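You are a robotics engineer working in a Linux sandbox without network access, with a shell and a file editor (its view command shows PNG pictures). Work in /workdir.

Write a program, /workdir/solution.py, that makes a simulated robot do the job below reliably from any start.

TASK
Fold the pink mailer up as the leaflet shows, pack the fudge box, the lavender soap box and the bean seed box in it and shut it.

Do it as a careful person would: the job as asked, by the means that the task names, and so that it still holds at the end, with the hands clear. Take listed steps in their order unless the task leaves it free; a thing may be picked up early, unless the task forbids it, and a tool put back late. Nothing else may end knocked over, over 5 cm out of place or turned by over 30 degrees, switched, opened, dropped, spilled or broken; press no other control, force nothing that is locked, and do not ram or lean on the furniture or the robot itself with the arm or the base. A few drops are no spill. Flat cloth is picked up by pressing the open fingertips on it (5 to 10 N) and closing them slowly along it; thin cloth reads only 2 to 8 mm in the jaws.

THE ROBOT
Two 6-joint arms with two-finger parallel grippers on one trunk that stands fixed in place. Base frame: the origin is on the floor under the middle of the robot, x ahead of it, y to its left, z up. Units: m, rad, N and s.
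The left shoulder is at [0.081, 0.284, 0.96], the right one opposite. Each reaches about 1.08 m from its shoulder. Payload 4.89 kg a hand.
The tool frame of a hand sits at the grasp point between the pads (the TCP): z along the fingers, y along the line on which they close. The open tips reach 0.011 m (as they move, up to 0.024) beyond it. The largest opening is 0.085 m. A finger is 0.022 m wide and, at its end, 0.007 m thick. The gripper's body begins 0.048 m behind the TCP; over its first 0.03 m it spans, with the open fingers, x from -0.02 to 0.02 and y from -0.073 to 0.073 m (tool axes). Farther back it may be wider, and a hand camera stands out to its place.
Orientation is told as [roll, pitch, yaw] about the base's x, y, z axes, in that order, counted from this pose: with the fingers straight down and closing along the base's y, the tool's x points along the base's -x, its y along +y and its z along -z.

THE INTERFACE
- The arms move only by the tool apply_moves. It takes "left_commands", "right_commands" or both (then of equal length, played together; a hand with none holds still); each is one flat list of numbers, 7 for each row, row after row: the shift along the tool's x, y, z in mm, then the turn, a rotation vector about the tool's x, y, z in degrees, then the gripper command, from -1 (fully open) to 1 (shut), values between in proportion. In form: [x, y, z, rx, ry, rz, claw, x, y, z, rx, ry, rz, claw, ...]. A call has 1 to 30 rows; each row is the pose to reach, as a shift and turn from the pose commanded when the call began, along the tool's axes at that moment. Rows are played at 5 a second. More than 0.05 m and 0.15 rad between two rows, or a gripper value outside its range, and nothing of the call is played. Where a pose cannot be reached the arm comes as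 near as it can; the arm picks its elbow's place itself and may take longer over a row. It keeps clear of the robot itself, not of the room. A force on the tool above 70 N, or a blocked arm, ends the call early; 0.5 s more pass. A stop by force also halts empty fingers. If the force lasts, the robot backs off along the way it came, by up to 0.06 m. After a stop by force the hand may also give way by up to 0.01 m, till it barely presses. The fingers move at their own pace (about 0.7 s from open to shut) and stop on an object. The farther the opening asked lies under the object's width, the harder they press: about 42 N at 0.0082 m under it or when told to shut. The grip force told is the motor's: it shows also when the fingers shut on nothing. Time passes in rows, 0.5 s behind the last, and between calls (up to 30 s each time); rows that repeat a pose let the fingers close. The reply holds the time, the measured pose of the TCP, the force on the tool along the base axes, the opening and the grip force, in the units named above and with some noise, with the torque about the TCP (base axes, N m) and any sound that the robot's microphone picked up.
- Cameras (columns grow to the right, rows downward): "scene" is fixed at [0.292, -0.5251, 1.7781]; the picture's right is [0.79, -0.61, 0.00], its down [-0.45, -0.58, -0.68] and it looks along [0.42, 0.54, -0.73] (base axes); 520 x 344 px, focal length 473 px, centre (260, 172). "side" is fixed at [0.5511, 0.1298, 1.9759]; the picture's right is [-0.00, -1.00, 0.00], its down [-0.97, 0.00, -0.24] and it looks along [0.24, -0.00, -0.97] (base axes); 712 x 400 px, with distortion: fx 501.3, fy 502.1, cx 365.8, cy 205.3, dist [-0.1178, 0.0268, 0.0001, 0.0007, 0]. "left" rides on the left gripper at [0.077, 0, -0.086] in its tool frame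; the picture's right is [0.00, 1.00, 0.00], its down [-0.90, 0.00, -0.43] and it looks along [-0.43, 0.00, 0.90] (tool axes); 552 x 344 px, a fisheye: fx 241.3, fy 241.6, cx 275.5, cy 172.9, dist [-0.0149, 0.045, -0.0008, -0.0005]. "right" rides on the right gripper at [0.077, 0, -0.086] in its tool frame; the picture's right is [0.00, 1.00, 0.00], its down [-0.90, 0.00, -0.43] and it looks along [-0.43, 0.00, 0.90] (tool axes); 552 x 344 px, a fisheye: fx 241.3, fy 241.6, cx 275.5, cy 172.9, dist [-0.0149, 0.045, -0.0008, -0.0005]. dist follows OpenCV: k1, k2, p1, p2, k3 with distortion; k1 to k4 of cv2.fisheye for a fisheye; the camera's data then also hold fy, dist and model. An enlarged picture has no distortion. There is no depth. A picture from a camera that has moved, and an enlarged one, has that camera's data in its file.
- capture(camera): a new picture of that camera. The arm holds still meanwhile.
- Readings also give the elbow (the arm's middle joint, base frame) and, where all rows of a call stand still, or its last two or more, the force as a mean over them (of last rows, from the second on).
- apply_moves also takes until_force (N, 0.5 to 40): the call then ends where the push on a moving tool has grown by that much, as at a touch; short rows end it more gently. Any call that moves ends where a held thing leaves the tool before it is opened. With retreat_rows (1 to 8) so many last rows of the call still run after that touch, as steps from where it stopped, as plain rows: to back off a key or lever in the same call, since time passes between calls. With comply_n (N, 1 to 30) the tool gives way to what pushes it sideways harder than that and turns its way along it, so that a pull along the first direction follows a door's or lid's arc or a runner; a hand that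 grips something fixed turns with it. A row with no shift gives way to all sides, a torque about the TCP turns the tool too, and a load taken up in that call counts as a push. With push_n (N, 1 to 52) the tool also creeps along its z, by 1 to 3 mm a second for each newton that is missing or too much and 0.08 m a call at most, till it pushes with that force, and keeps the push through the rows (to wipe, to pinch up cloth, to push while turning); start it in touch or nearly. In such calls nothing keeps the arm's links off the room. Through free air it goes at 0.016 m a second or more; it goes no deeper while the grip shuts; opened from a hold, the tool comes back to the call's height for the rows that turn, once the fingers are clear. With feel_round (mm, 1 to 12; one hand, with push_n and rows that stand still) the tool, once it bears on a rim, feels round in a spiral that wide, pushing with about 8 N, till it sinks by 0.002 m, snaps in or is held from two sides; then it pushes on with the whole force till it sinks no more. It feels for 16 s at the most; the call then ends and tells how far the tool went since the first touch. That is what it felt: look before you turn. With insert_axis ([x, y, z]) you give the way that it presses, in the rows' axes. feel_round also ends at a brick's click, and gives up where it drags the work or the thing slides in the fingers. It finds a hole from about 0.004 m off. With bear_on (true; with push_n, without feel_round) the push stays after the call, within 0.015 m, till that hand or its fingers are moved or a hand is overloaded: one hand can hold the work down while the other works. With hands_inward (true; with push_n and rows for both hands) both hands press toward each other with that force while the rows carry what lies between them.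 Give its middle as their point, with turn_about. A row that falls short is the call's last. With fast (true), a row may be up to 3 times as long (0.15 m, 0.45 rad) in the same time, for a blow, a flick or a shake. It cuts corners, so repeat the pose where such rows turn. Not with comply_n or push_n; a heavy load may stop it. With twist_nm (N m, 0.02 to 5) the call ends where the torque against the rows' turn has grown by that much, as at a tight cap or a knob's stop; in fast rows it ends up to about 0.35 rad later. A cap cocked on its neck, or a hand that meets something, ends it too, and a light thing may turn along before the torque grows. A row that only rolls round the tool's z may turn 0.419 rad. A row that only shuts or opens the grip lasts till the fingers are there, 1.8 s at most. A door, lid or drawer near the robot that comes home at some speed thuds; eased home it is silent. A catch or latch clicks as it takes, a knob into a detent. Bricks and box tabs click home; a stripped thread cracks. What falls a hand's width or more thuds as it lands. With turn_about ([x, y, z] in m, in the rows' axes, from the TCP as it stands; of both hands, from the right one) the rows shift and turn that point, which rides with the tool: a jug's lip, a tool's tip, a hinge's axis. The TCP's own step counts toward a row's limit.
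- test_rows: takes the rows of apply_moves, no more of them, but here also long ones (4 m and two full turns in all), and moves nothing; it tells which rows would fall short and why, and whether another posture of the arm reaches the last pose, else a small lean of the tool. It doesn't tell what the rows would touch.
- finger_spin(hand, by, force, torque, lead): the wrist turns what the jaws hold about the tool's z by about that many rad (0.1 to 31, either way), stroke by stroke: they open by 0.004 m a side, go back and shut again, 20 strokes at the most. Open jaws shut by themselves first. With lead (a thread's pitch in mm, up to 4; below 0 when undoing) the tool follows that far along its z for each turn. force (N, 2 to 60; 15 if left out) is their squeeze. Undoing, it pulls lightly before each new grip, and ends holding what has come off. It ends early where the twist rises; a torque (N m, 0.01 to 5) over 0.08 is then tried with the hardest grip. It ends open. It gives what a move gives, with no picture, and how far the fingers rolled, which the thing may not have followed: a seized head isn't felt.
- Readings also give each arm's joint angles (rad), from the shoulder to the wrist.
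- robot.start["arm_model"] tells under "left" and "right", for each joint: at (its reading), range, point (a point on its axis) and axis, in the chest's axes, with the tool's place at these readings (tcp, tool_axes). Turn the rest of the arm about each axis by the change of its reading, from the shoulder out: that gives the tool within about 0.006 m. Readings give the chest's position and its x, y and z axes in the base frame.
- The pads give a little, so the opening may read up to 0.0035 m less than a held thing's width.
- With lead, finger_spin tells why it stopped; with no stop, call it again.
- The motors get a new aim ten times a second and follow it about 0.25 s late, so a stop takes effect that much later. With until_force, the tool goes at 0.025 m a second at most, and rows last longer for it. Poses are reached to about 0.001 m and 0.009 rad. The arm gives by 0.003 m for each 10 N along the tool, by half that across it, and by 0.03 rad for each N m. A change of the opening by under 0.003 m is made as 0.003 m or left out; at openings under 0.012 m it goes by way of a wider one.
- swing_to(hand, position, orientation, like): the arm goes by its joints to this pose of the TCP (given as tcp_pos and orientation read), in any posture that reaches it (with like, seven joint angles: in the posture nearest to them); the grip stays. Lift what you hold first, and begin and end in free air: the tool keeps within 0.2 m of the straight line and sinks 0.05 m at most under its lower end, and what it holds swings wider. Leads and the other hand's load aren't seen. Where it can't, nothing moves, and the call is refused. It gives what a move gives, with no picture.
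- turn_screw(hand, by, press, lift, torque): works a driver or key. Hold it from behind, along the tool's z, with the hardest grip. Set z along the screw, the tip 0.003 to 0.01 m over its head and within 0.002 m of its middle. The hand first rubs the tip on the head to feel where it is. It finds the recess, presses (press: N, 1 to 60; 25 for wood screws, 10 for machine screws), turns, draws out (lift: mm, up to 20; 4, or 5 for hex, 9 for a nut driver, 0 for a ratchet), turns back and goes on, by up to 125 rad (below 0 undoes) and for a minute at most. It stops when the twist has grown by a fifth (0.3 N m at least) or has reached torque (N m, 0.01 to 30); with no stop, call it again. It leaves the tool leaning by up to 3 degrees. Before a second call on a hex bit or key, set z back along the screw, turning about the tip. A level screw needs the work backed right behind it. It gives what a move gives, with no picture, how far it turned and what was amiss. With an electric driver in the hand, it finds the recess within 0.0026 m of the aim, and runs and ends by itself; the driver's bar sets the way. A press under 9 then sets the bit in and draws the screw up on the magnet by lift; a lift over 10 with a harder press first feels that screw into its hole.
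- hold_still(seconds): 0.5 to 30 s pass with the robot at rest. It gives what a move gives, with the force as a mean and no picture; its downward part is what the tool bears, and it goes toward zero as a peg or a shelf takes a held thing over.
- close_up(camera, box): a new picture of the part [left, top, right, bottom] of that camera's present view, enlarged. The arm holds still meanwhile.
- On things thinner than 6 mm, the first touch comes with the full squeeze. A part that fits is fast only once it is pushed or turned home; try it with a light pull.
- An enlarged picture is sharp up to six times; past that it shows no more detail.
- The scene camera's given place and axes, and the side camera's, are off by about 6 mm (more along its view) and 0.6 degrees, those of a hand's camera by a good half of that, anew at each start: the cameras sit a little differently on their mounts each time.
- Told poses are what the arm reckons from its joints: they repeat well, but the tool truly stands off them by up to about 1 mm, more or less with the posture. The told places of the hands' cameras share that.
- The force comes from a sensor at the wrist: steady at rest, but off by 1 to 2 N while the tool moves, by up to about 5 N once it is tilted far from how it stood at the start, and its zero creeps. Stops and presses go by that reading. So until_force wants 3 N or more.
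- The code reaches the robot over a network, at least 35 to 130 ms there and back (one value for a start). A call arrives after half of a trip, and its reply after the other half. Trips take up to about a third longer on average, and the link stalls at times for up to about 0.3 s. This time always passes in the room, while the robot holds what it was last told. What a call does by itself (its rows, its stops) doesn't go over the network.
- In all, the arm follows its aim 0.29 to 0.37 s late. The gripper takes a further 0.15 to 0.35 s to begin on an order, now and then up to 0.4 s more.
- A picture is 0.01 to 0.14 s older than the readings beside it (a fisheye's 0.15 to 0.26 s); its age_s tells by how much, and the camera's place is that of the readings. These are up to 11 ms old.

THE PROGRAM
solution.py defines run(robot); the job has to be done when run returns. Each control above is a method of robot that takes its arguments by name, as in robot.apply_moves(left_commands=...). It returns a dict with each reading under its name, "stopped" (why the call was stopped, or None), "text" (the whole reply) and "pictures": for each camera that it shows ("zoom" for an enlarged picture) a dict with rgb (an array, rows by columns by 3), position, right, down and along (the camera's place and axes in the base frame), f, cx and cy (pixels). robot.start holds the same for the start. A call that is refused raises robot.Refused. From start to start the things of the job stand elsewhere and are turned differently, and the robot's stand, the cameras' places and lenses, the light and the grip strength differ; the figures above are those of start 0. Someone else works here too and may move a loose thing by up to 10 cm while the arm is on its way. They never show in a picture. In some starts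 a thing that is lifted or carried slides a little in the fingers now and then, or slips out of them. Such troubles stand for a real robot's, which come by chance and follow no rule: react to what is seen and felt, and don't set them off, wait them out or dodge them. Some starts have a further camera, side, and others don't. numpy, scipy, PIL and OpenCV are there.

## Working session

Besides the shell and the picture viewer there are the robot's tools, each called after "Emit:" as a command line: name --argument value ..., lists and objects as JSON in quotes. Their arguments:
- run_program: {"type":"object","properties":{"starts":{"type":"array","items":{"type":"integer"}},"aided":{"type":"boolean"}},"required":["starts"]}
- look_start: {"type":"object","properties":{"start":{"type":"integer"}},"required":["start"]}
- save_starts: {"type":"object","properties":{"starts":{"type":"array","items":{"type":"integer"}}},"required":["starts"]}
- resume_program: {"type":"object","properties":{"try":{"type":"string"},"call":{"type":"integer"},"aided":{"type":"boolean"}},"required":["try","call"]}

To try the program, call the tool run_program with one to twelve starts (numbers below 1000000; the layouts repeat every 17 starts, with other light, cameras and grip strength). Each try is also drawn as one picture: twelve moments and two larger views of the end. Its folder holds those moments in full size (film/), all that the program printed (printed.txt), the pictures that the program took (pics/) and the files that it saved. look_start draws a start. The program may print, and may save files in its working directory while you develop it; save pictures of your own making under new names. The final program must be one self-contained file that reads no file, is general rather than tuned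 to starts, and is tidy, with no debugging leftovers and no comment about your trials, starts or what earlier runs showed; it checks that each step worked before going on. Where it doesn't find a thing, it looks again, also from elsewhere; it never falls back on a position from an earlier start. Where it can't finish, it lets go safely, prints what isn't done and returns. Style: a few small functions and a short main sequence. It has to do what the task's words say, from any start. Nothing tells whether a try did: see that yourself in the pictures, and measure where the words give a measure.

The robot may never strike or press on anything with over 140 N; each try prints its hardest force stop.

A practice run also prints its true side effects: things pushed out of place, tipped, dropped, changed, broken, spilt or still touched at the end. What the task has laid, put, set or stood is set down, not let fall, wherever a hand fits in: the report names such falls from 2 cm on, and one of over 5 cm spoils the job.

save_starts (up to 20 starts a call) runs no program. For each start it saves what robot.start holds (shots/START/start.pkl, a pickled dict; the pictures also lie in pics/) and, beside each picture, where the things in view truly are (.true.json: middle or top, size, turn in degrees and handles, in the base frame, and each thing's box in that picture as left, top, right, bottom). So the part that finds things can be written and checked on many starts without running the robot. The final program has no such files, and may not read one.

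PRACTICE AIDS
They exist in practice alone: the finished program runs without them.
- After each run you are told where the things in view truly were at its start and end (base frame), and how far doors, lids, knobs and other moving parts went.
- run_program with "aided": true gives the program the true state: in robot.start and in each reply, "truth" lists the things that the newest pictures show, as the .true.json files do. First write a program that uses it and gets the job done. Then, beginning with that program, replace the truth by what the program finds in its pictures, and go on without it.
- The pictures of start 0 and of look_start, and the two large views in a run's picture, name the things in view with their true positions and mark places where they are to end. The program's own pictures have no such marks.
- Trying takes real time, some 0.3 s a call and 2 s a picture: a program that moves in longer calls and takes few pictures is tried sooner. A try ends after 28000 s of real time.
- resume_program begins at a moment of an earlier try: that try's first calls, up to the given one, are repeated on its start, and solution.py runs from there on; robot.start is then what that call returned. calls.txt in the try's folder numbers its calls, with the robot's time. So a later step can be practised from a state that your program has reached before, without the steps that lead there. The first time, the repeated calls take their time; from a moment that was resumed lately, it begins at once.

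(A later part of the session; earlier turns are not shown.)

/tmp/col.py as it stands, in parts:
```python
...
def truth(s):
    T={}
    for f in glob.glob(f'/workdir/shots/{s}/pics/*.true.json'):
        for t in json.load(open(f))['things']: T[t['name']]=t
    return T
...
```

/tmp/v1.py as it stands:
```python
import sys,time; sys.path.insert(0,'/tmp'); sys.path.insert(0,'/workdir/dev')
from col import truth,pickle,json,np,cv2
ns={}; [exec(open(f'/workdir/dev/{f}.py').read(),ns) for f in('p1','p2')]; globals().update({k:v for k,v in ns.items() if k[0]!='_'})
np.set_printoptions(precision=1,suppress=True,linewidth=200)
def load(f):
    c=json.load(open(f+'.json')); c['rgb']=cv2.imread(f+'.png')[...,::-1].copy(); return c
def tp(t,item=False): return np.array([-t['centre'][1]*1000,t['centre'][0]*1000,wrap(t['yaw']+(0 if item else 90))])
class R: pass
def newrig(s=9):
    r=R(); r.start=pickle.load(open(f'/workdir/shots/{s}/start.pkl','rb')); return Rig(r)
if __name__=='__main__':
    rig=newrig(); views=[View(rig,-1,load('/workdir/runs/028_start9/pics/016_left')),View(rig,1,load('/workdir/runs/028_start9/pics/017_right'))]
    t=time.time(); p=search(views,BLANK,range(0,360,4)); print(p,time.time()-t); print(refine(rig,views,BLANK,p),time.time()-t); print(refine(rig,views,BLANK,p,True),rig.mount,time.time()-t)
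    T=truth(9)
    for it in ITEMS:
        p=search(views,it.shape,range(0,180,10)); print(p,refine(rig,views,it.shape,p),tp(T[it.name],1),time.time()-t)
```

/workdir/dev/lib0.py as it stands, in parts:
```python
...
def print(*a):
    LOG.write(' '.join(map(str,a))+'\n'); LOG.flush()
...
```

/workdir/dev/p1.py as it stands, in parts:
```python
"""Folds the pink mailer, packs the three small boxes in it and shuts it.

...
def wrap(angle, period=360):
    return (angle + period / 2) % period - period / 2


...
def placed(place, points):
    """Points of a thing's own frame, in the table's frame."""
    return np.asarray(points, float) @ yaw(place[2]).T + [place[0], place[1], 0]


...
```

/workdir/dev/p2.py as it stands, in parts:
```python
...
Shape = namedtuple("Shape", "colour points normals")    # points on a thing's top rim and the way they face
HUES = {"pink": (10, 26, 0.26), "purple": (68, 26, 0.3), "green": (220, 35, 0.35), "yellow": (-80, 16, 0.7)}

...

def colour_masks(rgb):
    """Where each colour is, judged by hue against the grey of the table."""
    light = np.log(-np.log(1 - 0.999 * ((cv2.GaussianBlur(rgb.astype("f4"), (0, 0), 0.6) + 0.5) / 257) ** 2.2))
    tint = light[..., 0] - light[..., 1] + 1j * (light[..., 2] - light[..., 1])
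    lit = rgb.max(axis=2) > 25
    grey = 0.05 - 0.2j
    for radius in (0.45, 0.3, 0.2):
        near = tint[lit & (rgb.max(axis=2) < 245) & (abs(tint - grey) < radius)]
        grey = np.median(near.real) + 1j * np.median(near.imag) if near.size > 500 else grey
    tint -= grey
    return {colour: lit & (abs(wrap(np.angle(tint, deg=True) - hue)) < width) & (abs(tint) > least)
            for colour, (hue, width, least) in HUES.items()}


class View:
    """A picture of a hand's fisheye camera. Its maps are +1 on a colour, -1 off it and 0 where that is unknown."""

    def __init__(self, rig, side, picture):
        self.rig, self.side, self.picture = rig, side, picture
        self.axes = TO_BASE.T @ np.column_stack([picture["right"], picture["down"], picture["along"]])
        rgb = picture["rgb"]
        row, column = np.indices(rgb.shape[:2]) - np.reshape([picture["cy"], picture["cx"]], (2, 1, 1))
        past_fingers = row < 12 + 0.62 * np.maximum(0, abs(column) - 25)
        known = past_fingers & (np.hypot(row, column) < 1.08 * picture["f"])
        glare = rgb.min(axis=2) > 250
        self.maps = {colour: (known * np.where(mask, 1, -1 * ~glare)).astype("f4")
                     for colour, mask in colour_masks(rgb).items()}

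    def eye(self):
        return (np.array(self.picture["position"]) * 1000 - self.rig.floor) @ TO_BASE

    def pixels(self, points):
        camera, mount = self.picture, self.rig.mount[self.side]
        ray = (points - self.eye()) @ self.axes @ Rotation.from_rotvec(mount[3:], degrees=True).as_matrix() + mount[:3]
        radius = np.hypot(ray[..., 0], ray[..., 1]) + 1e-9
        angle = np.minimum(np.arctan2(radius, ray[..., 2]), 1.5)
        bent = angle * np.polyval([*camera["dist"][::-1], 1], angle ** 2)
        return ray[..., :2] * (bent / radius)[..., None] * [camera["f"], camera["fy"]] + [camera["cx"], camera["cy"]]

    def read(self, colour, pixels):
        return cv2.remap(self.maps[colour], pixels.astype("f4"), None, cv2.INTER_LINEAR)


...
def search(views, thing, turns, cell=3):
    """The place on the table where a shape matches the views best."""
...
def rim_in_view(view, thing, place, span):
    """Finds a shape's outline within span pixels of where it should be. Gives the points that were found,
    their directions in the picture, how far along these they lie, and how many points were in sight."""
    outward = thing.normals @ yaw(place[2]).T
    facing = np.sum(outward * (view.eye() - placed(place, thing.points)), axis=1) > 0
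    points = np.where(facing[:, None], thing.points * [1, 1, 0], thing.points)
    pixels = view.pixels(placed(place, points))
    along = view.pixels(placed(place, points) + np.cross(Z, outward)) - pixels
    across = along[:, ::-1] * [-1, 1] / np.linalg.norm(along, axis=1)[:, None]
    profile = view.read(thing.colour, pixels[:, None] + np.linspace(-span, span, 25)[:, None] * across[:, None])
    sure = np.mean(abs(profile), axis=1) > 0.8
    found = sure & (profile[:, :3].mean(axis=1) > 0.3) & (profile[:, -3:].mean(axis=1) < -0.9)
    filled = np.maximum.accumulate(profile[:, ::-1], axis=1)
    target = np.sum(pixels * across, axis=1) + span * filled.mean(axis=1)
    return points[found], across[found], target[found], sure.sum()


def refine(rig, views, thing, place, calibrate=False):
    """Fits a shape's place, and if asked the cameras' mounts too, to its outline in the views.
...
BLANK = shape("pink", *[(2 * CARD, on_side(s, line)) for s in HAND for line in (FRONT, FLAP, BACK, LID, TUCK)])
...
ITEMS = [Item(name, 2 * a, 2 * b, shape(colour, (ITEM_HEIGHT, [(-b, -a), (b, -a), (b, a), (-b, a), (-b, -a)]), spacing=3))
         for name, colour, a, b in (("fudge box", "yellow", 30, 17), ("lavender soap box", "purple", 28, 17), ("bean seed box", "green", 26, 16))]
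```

```bash
cd /workdir; cat > /tmp/v3.py <<'E'
from v1 import *
import glob
def data(d):
    s=int(d.split('start')[1]); rig=newrig(s); fs=sorted(f[:-4] for f in glob.glob(d+'/pics/*.png') if '/000' not in f)
    V=[View(rig,1 if 'right' in f else -1,load(f)) for f in fs]; return s,rig,V,truth(s)
if __name__=='__main__':
  for d in sorted(glob.glob('/workdir/runs/031*')):
    s,rig,W,T=data(d); t=tp(T['pink mailer'])
    def e(p,t,per=360): return np.r_[p[:2]-t[:2],wrap(p[2]-t[2],per)]
    p=search(W[:2],BLANK,range(0,360,4)); p,q=refine(rig,W[:2],BLANK,p); out=f'{s} raw {e(p,t)} {q:.2f}'
    p,q=refine(rig,W[:6],BLANK,p,True); out+=f' cal {e(p,t)} {q:.2f} '; print(out,rig.mount[1],rig.mount[-1])
    out='    '
    for k in range(8):
        p1,q=refine(rig,W[k:k+1],BLANK,p); out+=f'{e(p1,p)}{q:.1f}'
    print(out.replace('  ',' ').replace('[ ','[')); out='    '
    for k,it in enumerate(ITEMS):
        t=tp(T[it.name],1); p=search(W[:2],it.shape,range(0,180,10)); p,q=refine(rig,W[:2],it.shape,p); p2,q2=refine(rig,W[8+k:9+k],it.shape,p); out+=f'{e(p,t,180)}{q:.2f} {e(p2,t,180)}{q2:.2f} | '
    print(out.replace('  ',' ').replace('[ ','['))
E
cd /tmp; python3 v3.py
```

```text
12 raw [ 1.8 -1.  -0.1] 0.95 cal [-2.9 -1.5 -0.5] 0.98  [-8.6 -1.4  1.1  0.3 -0.7  0.5] [-5.4  3.9 -3.3 -0.3 -0.1  0.1]
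  [0.5 0.1 0. ]1.0[0. 0.1 0. ]1.0[4. -1.6 -0.3]0.4[-0.2 0. -0. ]0.9[-0.1 -0.  0.1]1.0[0. -0.1 0. ]1.0[0.8 0.7 -0.1]1.0[-2. -1.3 -0.1]1.0
  [1.2 1.4 -4.4]1.00 [-2.2 -1.1 -0.8]0.91 | [1.1 -4.5 0.3]1.00 [-2.9 -0.1 -0.7]0.75 | [-3.5 -5.6 0.5]1.00 [-4.1 -0.4 -1.2]1.00 | 
14 raw [-4.7  4.7  0.5] 0.97 cal [-0.5  2.5  0.6] 0.96  [ 3.8  3.   1.8  0.1  0.1 -0.1] [ 0.8  0.3  3.5  0.1 -0.2 -0.2]
  [0.3 0. 0.1]1.0[-0.2 -0.1 0. ]1.0[0.2 0.1 -0.1]0.8[0.2 0.3 0.2]0.5[-0.2 -0. -0. ]1.0[0.1 0. -0.1]1.0[1.4 -0.8 0.1]1.0[-0.7 0.4 -0.1]1.0
  [-0.3 0.8 -0.3]0.98 [1. 2.1 0.3]1.00 | [-2.3 3.1 -0.4]1.00 [0.5 1.6 -0.3]1.00 | [-1.7 3.6 1.8]1.00 [0.6 1.7 0.2]1.00 | 
15 raw [ 0.6 -0.4  0.6] 0.52 cal [0.2 1.  0.7] 0.92  [-0.6 -5.1 -4.2  0.   0.2  0. ] [ 3.4  1.7 -5.2  0.4  0.1  0. ]
  [0.5 0.2 0.1]1.0[0.  0.2 -0.1]0.9[1.1 -0.7 -0.1]0.9[-0.8 -0.8 0.1]0.9[-0.3 0.2 0.1]0.9[-0.2 0.1 -0. ]0.9[1.5 -1.  0. ]1.0[-0.3 -0.1 -0. ]1.0
  [-0.2 1.1 -1. ]0.98 [0.5 2. 0.2]0.98 | [-0.6 2.6 -0.2]0.98 [0.9 3.1 0.3]0.81 | [-0.  3.3 0.9]0.97 [-2.  1.1 -0.1]1.00 | 
17 raw [ 2.6 -0.2  0.4] 0.93 cal [2.2 1.5 0.1] 0.98  [-0.6 -2.4 -4.9  0.1  0.1  0.2] [-0.1 -1.4 -7.1  0.1 -0.1  0.3]
  [0.6 0.2 0. ]1.0[-0.  0.1 -0.1]1.0[2.7 -1.9 0.1]0.5[-0.2 -0.1 0.1]1.0[-0.4 -0.1 0.1]1.0[-0.1 -0.3 -0. ]0.9[0.5 -0.1 0. ]1.0[-2. -0.1 -0. ]1.0
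  [2.6 2.8 0.4]0.98 [1.9 4.2 -0.6]0.98 | [0.7 1.2 -0.8]1.00 [2.5 1.5 -0.3]1.00 | [2.6 -15.7 -81.1]0.51 [3.1 -8.3 89.7]0.19 | 
2 raw [ 2.4  3.3 -0.7] 0.83 cal [ 0.9  1.5 -0.3] 0.97  [ 0.3  1.4 -7.2  0.1  0.4 -0.3] [-3.1 -0.1 -3.3  0.3 -0.1 -0.6]
  [0.2 0.1 -0. ]1.0[0.1 0.2 0. ]1.0[1.3 -1.1 0. ]0.7[0.1 -0.1 -0. ]1.0[-0.3 0.1 0. ]0.9[-0.1 -0.3 -0. ]1.0[1.6 -0.5 -0. ]1.0[-1.5 0.7 0. ]1.0
  [1.8 0.7 1.7]0.98 [0.3 2.6 0.5]1.00 | [-0.8 1.7 0.3]1.00 [1. 3.8 0.1]1.00 | [-0.4 2.1 -0.9]1.00 [-0.6 3.7 0.5]1.00 | 
21 raw [ 3.4  3.8 -0.7] 0.68 cal [ 1.2  1.4 -0. ] 0.80  [-2.6 -3.7 -1.5  0.4 -0.1 -0.2] [-2.3 -0.6 -2.6  0.7  0.3 -0.5]
  [0.2 -0.2 0.1]1.0[-0.3 -0.1 -0.1]0.7[1.1 0.8 -0.5]0.9[1.6 2.2 0.8]0.4[-0.3 0.2 0. ]1.0[0.1 0. -0. ]0.8[1.1 -0. -0.1]0.9[-1.4 0.6 -0.2]0.7
  [1.7 -1.3 0.1]1.00 [1.9 3.8 0.3]1.00 | [-1.  1.3 -0.3]1.00 [1.6 2.2 0.2]1.00 | [-0.2 -0.2 -1.4]0.95 [-1.  2.4 -0.6]0.93 | 
30 raw [ 1.7  0.1 -0.1] 0.84 cal [-1.4  2.8  0.9] 0.83  [ 2.2  1.2 -3.  -0.   0.   0.1] [  0.9   3.4 -10.7   0.    0.   -0.7]
  [1. -0.2 -0.1]0.5[0.5 -0.1 -0.2]1.0[-0.6 -0.2 0.2]0.2[-0.2 0.4 0.3]0.9[-0.2 0.7 0.2]0.5[-0.5 -0.3 0. ]0.6[2. -2.9 -0.5]0.5[0. 2.1 0. ]0.8
  [3.3 -2.  0.1]1.00 [0.8 0.7 0.8]1.00 | [-1.4 2.2 -2.2]0.96 [0.2 1.9 -0.4]0.95 | [2.6 -0.2 -6. ]1.00 [2.6 -0.2 -6. ]0.00 | 
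8 raw [4.7 0.7 0.2] 0.65 cal [-0.5  0.1  0.5] 0.67  [ 1.9 -1.1 -0.8 -0.1  0.6 -0.1] [-4.5  3.7 -2.8  0.   0.1 -0.4]
  [0.1 0.3 -0. ]0.7[2.1 1.7 -0.2]0.7[0.1 -1.6 -0.2]0.5[2.1 -0.3 -0.6]0.7[-0.2 -0.2 -0. ]0.7[-0.7 -1.  0. ]0.8[0.6 -0.7 -0. ]0.7[1.7 2.4 -0.2]0.8
  [3. -1.5 0.8]0.98 [1.2 1.2 -0.2]1.00 | [-4.1 0.8 1.3]1.00 [-0.2 -0.2 0.4]0.98 | [6.9 7.7 4.9]0.94 [31.4 24.8 0. ]0.37 | 
```

```bash
cd /workdir; cat > /tmp/v4.py <<'E'
from v3 import *
s,rig,W,T=data(glob.glob('/workdir/runs/031*start'+sys.argv[1])[0]); t=tp(T['pink mailer'])
p=search(W[:2],BLANK,range(0,360,4)); p,q=refine(rig,W[:2],BLANK,p); p,q=refine(rig,W[:8],BLANK,p,True); print(p-t,q,rig.mount)
ims=[]
for v in W[:8]:
    im=cv2.resize(v.picture['rgb'][:250,:,::-1],None,fx=1.6,fy=1.6); pts,ac,tg,n=rim_in_view(v,BLANK,p,6); px=v.pixels(placed(p,pts)); r=tg-np.sum(px*ac,1)
    for a,b in zip(px,px+ac*r[:,None]*8): cv2.line(im,tuple(((a+.5)*1.6).astype(int)),tuple(((b+.5)*1.6).astype(int)),(255,0,0),1)
    ims.append(im); print(v.picture['age_s'],end=' ')
cv2.imwrite('/workdir/my/m.png',np.vstack([np.hstack(ims[i:i+2]) for i in range(0,6,2)]))
E
cd /tmp; python3 v4.py 17
```

```text
[2.  1.6 0.1] 0.9683544303797469 {1: array([-0.7, -2.1, -4.3,  0.1,  0.1,  0.2]), -1: array([-0.9, -1.5, -6.3,  0.1, -0.2,  0.3])}
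0.164 0.161 0.186 0.184 0.176 0.183 0.174 0.172 
```

View /workdir/my/m.png

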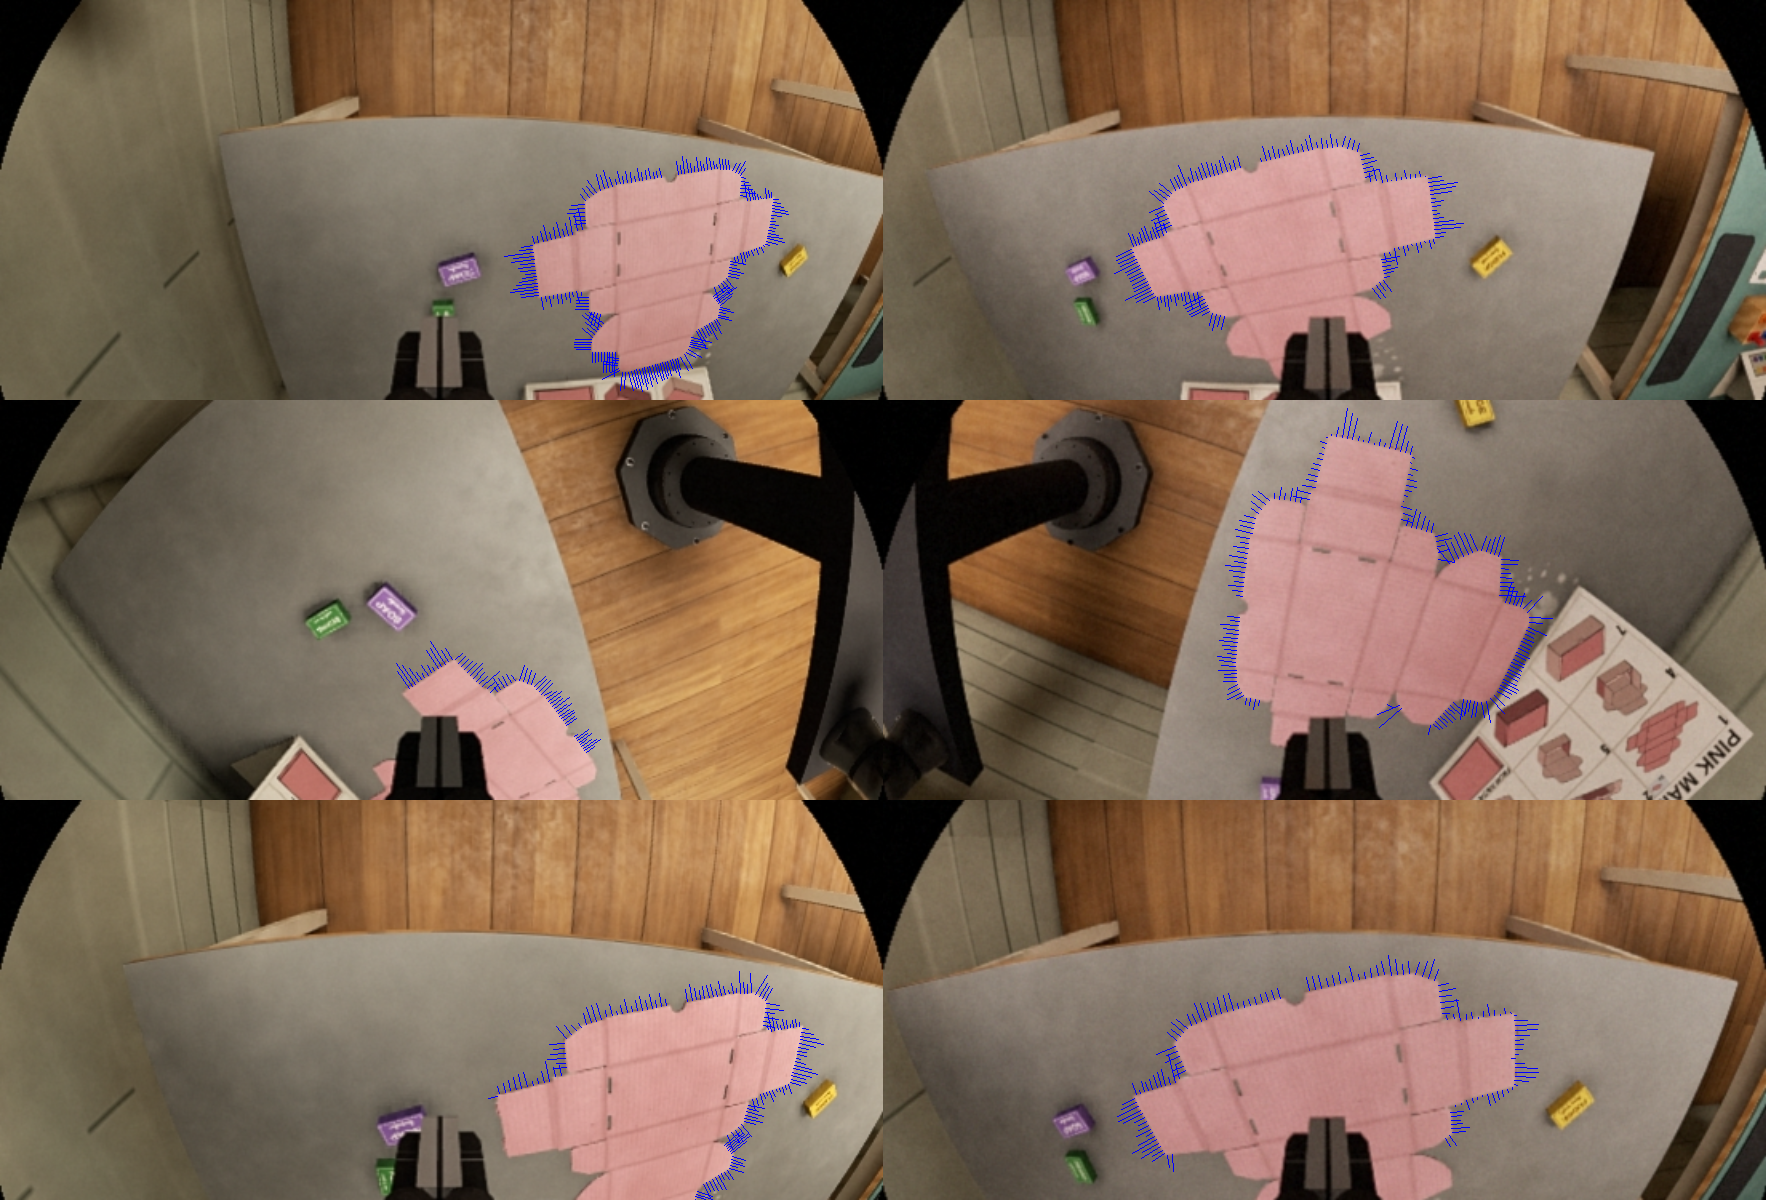

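```bash
cd /workdir/dev; python3 - <<'E'
s=open('p2.py').read()
a=s.index('def colour_masks'); b=s.index('class View')
s=s[:a]+'''def colour_maps(rgb):
    """For each colour a map that is +1 on it, -1 off it and 0 in glare. The hue, taken against the
    grey of the table, picks the regions; their edges lie where the colour is half as strong as inside."""
    rgb = cv2.GaussianBlur(rgb.astype("f4"), (0, 0), 0.6)
    light = np.log(-np.log(1 - 0.999 * ((rgb + 0.5) / 257) ** 2.2))
    tint = light[..., 0] - light[..., 1] + 1j * (light[..., 2] - light[..., 1])
    lit, grey = rgb.max(axis=2) > 25, 0.05 - 0.2j
    for radius in (0.45, 0.3, 0.2):
        table = lit & (rgb.max(axis=2) < 240) & (abs(tint - grey) < radius)
        if table.sum() > 500:
            grey = np.median(tint.real[table]) + 1j * np.median(tint.imag[table])
    balanced = rgb * np.exp(-np.array([grey.real, 0, grey.imag]) / 2.6)
    glare = cv2.dilate(np.uint8((rgb[..., 0] > 249) & (rgb.min(axis=2) > 228)), np.ones((3, 3))) > 0
    maps = {}
    for colour, (hue, width, least, mix) in COLOURS.items():
        region = lit & (abs(wrap(np.angle(tint - grey, deg=True) - hue)) < width) & (abs(tint - grey) > least)
        strength = np.float32(balanced @ mix)
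        inside = cv2.dilate(strength * region, np.ones((5, 5))) + 1e-3
        near = cv2.dilate(np.uint8(region), np.ones((3, 3))) > 0
        maps[colour] = np.where(near, np.clip(5 * (strength / inside - 0.47), -1, 1), -1) * ~glare
    return maps


'''+s[b:]
s=s.replace('''HUES = {"pink": (10, 26, 0.26), "purple": (68, 26, 0.3), "green": (220, 35, 0.35), "yellow": (-80, 16, 0.7)}''','''COLOURS = {     # hue, its tolerance, least saturation, and the mix of red, green and blue that shows the colour
    "pink": (10, 26, 0.26, (0.5, -1, 0.5)), "purple": (68, 26, 0.3, (0, -1, 1)),
    "green": (220, 35, 0.35, (-0.5, 1, -0.5)), "yellow": (-80, 16, 0.7, (0.5, 0.5, -1))}''')
s=s.replace('''        glare = rgb.min(axis=2) > 250
        self.maps = {colour: (known * np.where(mask, 1, -1 * ~glare)).astype("f4")
                     for colour, mask in colour_masks(rgb).items()}
''','''        self.maps = {colour: np.float32(known * seen) for colour, seen in colour_maps(rgb).items()}
''')
s=s.replace("sure = np.mean(abs(profile), axis=1) > 0.8","sure = np.all(profile != 0, axis=1)")
open('p2.py','w').write(s)
E
cd /tmp; python3 v3.py;  python3 v4.py 30
```

```text
12 raw [ 2.1 -1.4 -0.1] 0.96 cal [-2.7 -1.4 -0.5] 0.99  [-4.3 -1.2  1.3  0.2 -0.3  0.4] [-4.7  4.4 -3.  -0.4  0.   0.1]
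  [0.5 0.1 -0. ]0.8[-0.6 0.  0. ]0.8[3.7 -1.3 0.2]0.2[-0.8 -0.3 -0.2]0.7[0.7 -0.  0.1]0.7[-0.6 -0.5 -0. ]0.5[2.3 0.4 0.1]0.9[-0.9 -1.2 0. ]1.0
  [-1.7 1.7 -2.8]0.98 [-1.9 -1.7 -0.6]0.91 | [-0.2 -4.9 -0.8]1.00 [-0.2 -1.3 -0.8]0.75 | [-2.6 -4.6 -0.1]0.96 [-0.9 -1.3 -1. ]1.00 | 
14 raw [-5.7  3.8  0.5] 0.88 cal [-0.9  2.3  0.5] 0.95  [ 3.6  2.7  1.3  0.1  0.1 -0.1] [-0.4 -0.3  3.5  0.1 -0.2 -0.2]
  [0.4 0.1 0. ]1.0[0.1 0. 0. ]0.9[-0.2 0. -0.1]0.7[1. 0.3 0. ]0.4[-0.2 -0.2 0. ]1.0[-0.1 -0.1 -0. ]1.0[1. -0.3 0.1]0.9[-0.4 0.5 -0. ]0.9
  [-0.2 1.1 -0.9]0.97 [0.7 2.5 0.1]1.00 | [-1.7 3.5 0.6]1.00 [0.6 1.5 -0.5]0.98 | [-0.7 3.1 1. ]0.98 [0.7 1.7 0. ]0.95 | 
15 raw [ 2.8 -5.1  0.8] 0.59 cal [ 0.1 -0.2  0.7] 0.95  [-0.1 -2.6 -5.1 -0.2  0.3  0.2] [ 3.7  2.9 -5.   0.3  0.2 -0. ]
  [0.3 0.4 0.1]1.0[-0.3 0.3 0. ]0.9[0.5 -0.7 0. ]0.9[-0.5 -0.7 -0. ]1.0[0.1 0.1 -0. ]1.0[0.1 0.1 -0.1]0.9[0.7 -0.6 0.2]1.0[-0.6 0.5 0. ]1.0
  [-0.9 0.6 -1.2]0.96 [0.4 0.7 0.1]1.00 | [-0.8 1.8 0.1]0.99 [-0.1 1.6 0.1]0.96 | [0.1 2.7 0.4]0.98 [-0.7 0.7 0. ]0.95 | 
17 raw [ 2.  -0.9  0.4] 0.93 cal [1.7 0.7 0.3] 0.98  [-1.  -0.2 -4.3 -0.1  0.   0.1] [ 0.8  0.4 -7.1 -0.   0.   0.2]
  [0.5 0.2 0. ]1.0[-0.2 0.2 -0. ]1.0[1.4 -1.  0.1]0.5[-0.2 -0.2 -0.1]1.0[-0.2 -0.1 0.1]1.0[-0. -0.3 -0. ]0.9[0. -0.2 -0. ]1.0[-1.5 0.2 -0. ]1.0
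  [2.1 1.7 0.3]0.97 [1.1 2. -0.3]0.96 | [0.4 1.6 -0.6]0.98 [0.9 1. -0.5]1.00 | [0.3 1.1 -0.9]1.00 [0. 0.9 0.4]1.00 | 
2 raw [ 2.2  3.1 -0.7] 0.91 cal [ 1.   1.2 -0.3] 0.98  [ 0.4  2.1 -7.3  0.   0.4 -0.2] [-2.6  0.8 -3.8  0.2 -0.  -0.5]
  [-0.  0.2 0. ]1.0[-0.1 0.3 0. ]1.0[0.8 -0.8 0. ]0.8[0.1 -0.2 -0.1]1.0[-0.2 0.  0. ]1.0[-0.1 -0.3 -0. ]1.0[1.5 -0.3 -0. ]1.0[-1.4 0.5 -0.1]1.0
  [0.9 1.2 0.3]0.96 [0.4 1.4 0.3]0.96 | [-0.3 1.6 -0.6]0.96 [0.6 2.8 -0.1]0.95 | [-0.9 1.7 -0.4]0.96 [-0.5 2.7 0. ]1.00 | 
21 raw [ 3.3  2.3 -0.4] 0.64 cal [ 1.4  0.7 -0.1] 0.85  [-2.2 -1.2 -1.9  0.2 -0.   0. ] [-2.6  2.3 -2.4  0.4  0.3 -0.5]
  [-0. -0. 0.]1.0[-0.2 0.1 -0.1]0.8[0.3 0. -0.1]0.9[0.1 0.6 0.2]0.5[-0. 0. 0.]1.0[0.1 -0.1 -0. ]0.8[0.3 0.2 0.1]1.0[-1.  0.4 -0.2]0.8
  [1.2 -0.5 0.3]0.99 [0.8 1.6 -0.5]0.98 | [-0.8 0.5 0.3]0.99 [-0.3 0.6 -0.2]1.00 | [0.3 0.5 2. ]0.75 [-1.  1.1 -0.1]0.95 | 
30 raw [ 1.7 -2.3 -0.5] 0.65 cal [0.4 0.1 0.3] 0.86  [ 2.7  0.9 -0.7 -0.1  0.   0.1] [  0.2   3.  -10.    0.1  -0.   -0.4]
  [0. -0.1 0. ]0.4[0.3 -0.5 -0.1]0.5[-0.9 -2.1 -0.2]0.2[0.3 -0. -0. ]0.9[-0.5 0.3 0.1]0.6[-1.1 0.6 0.3]0.3[-0.3 -1.7 -0.3]0.4[-1.5 1.1 0.2]0.4
  [1.8 -2. -0. ]0.98 [0.7 -0.  0.2]0.98 | [-1.7 0.2 -2.4]0.95 [1. 1.4 0.5]0.52 | [-0.1 -1.2 -3.1]1.00 [-0.1 -1.2 -3.1]0.00 | 
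8 raw [ 5.  -0.9 -0.1] 0.74 cal [ 0.  -0.5 -0. ] 0.73  [-0.3 -0.8  1.5 -0.2  0.3 -0. ] [-6.9  1.9 -4.8  0.3 -0.1 -0.3]
  [-0.3 -0.  0. ]0.7[0.2 0. 0. ]0.9[-0.3 -0.4 0. ]0.5[0.8 0.3 -0.1]0.7[-0.3 -0.3 -0. ]0.7[0.1 -0.4 -0.1]0.6[-0.6 -0.2 0.2]0.7[-1.1 1.2 0. ]0.8
  [2.5 -0.5 0.2]0.95 [0.8 -0.8 -0.3]1.00 | [-1.4 -0.5 -0. ]0.91 [-0.9 0.3 0.3]0.96 | [0.3 4.3 -2.2]0.98 [-1.1 0.1 0.8]0.96 | 
[ 0.5 -0.4  0.1] 0.8811188811188811 {1: array([ 2.9,  1.7, -0.6, -0.2,  0.1,  0.1]), -1: array([-0.6,  3.9, -9.7, -0. , -0.2, -0.4])}
0.204 0.186 0.219 0.168 0.235 0.184 0.205 0.173 
```

View /workdir/my/m.png

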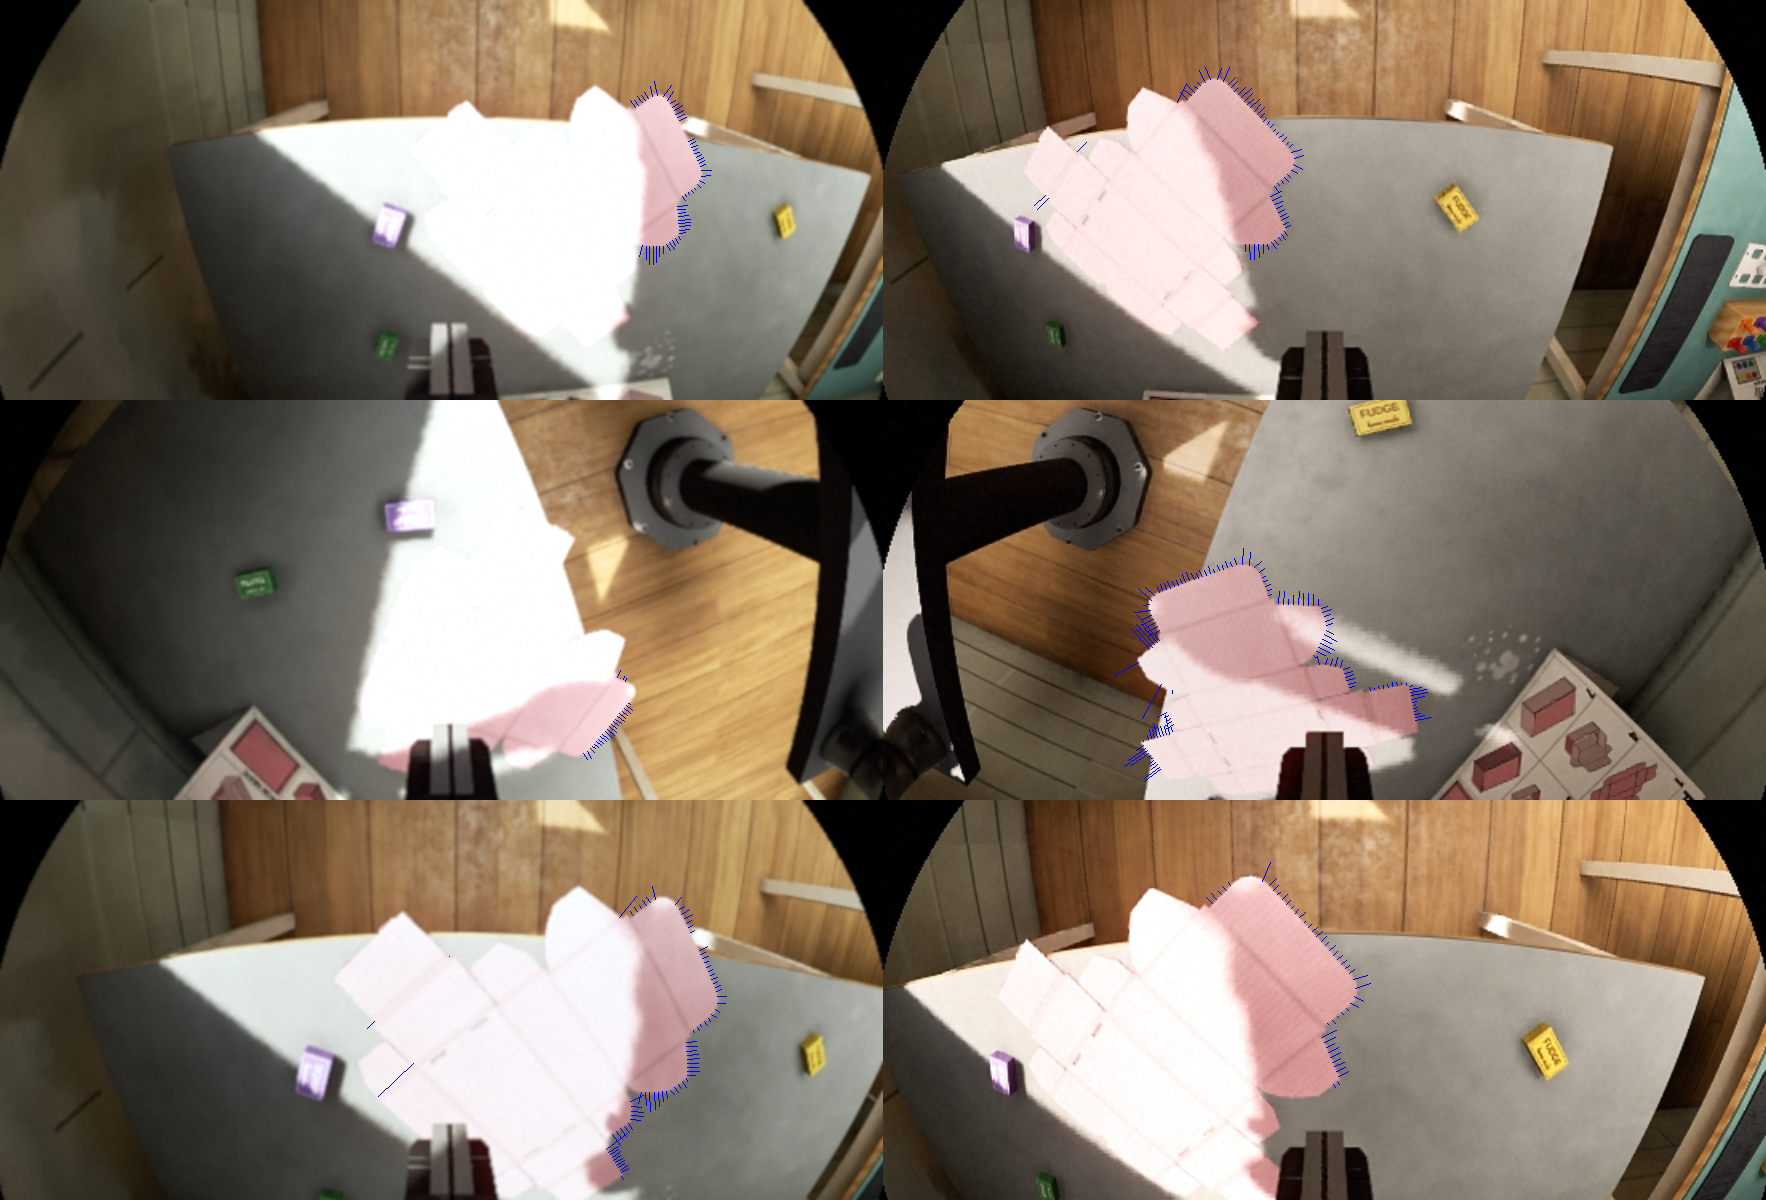

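```bash
cd /workdir; cat > /tmp/v5.py <<'E'
from v3 import *
for n in('30','8','12','21'):
    s,rig,W,T=data(glob.glob('/workdir/runs/031*start'+n)[0]); t=tp(T['pink mailer']); p,q=refine(rig,W[:8],BLANK,t,True); out=n+': '
    for v in W[:8]:
        g=lambda o:cv2.remap(v.picture['rgb'],v.pixels(placed(p,BLANK.points+o*BLANK.normals))[None].astype('f4'),None,cv2.INTER_LINEAR)[0]
        I,O=g(-12),g(12); ok=(placed(p,BLANK.points+12*BLANK.normals)[:,1]>640)&(v.read('pink',v.pixels(placed(p,BLANK.points))[None]*0+v.pixels(placed(p,BLANK.points+40*BLANK.normals))[None])[0]<0)&(O.min(1)>0)&(I[:,0]>O[:,0])
        i=np.where(ok)[0]; i=i[np.argsort(-O[i].astype(int).sum(1))[2:9]]
        out+=f"{np.median(I[i],0).astype(int)}/{np.median(O[i],0).astype(int)} "
    print(out)
E
cd /tmp; python3 v5.py; ls /workdir/runs/*/pics/*zoom*.png | tail -3
```

```text
30: [254 254 254]/[248 254 251] [255 238 236]/[234 223 215] [255 255 255]/[250 255 253] [243 221 219]/[201 191 183] [249 243 248]/[224 229 227] [254 247 244]/[247 236 227] [255 252 255]/[233 238 235] [255 247 245]/[249 238 230] 
8: [227 232 236]/[215 221 219] [254 254 250]/[249 245 235] [245 250 254]/[233 239 236] [251 214 210]/[195 190 175] [228 231 235]/[213 220 216] [249 240 235]/[235 231 220] [246 251 255]/[232 239 236] [255 236 229]/[206 204 189] 
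12: [255 248 252]/[225 233 230] [255 243 243]/[232 228 223] [255 254 254]/[245 252 250] [254 239 240]/[235 231 227] [254 246 250]/[224 232 229] [255 237 237]/[227 222 217] [252 243 246]/[220 227 225] [231 213 214]/[206 202 197] 
21: [228 200 201]/[176 178 170] [227 209 222]/[182 197 198] [216 191 194]/[172 175 168] [241 228 240]/[205 223 226] [228 198 201]/[172 172 162] [240 223 238]/[177 191 189] [207 183 185]/[159 162 155] [227 214 227]/[179 195 196] 
/workdir/runs/021_start10/pics/077_zoom.png
/workdir/runs/023_start10/pics/086_zoom.png
/workdir/runs/024_start10/pics/095_zoom.png
```

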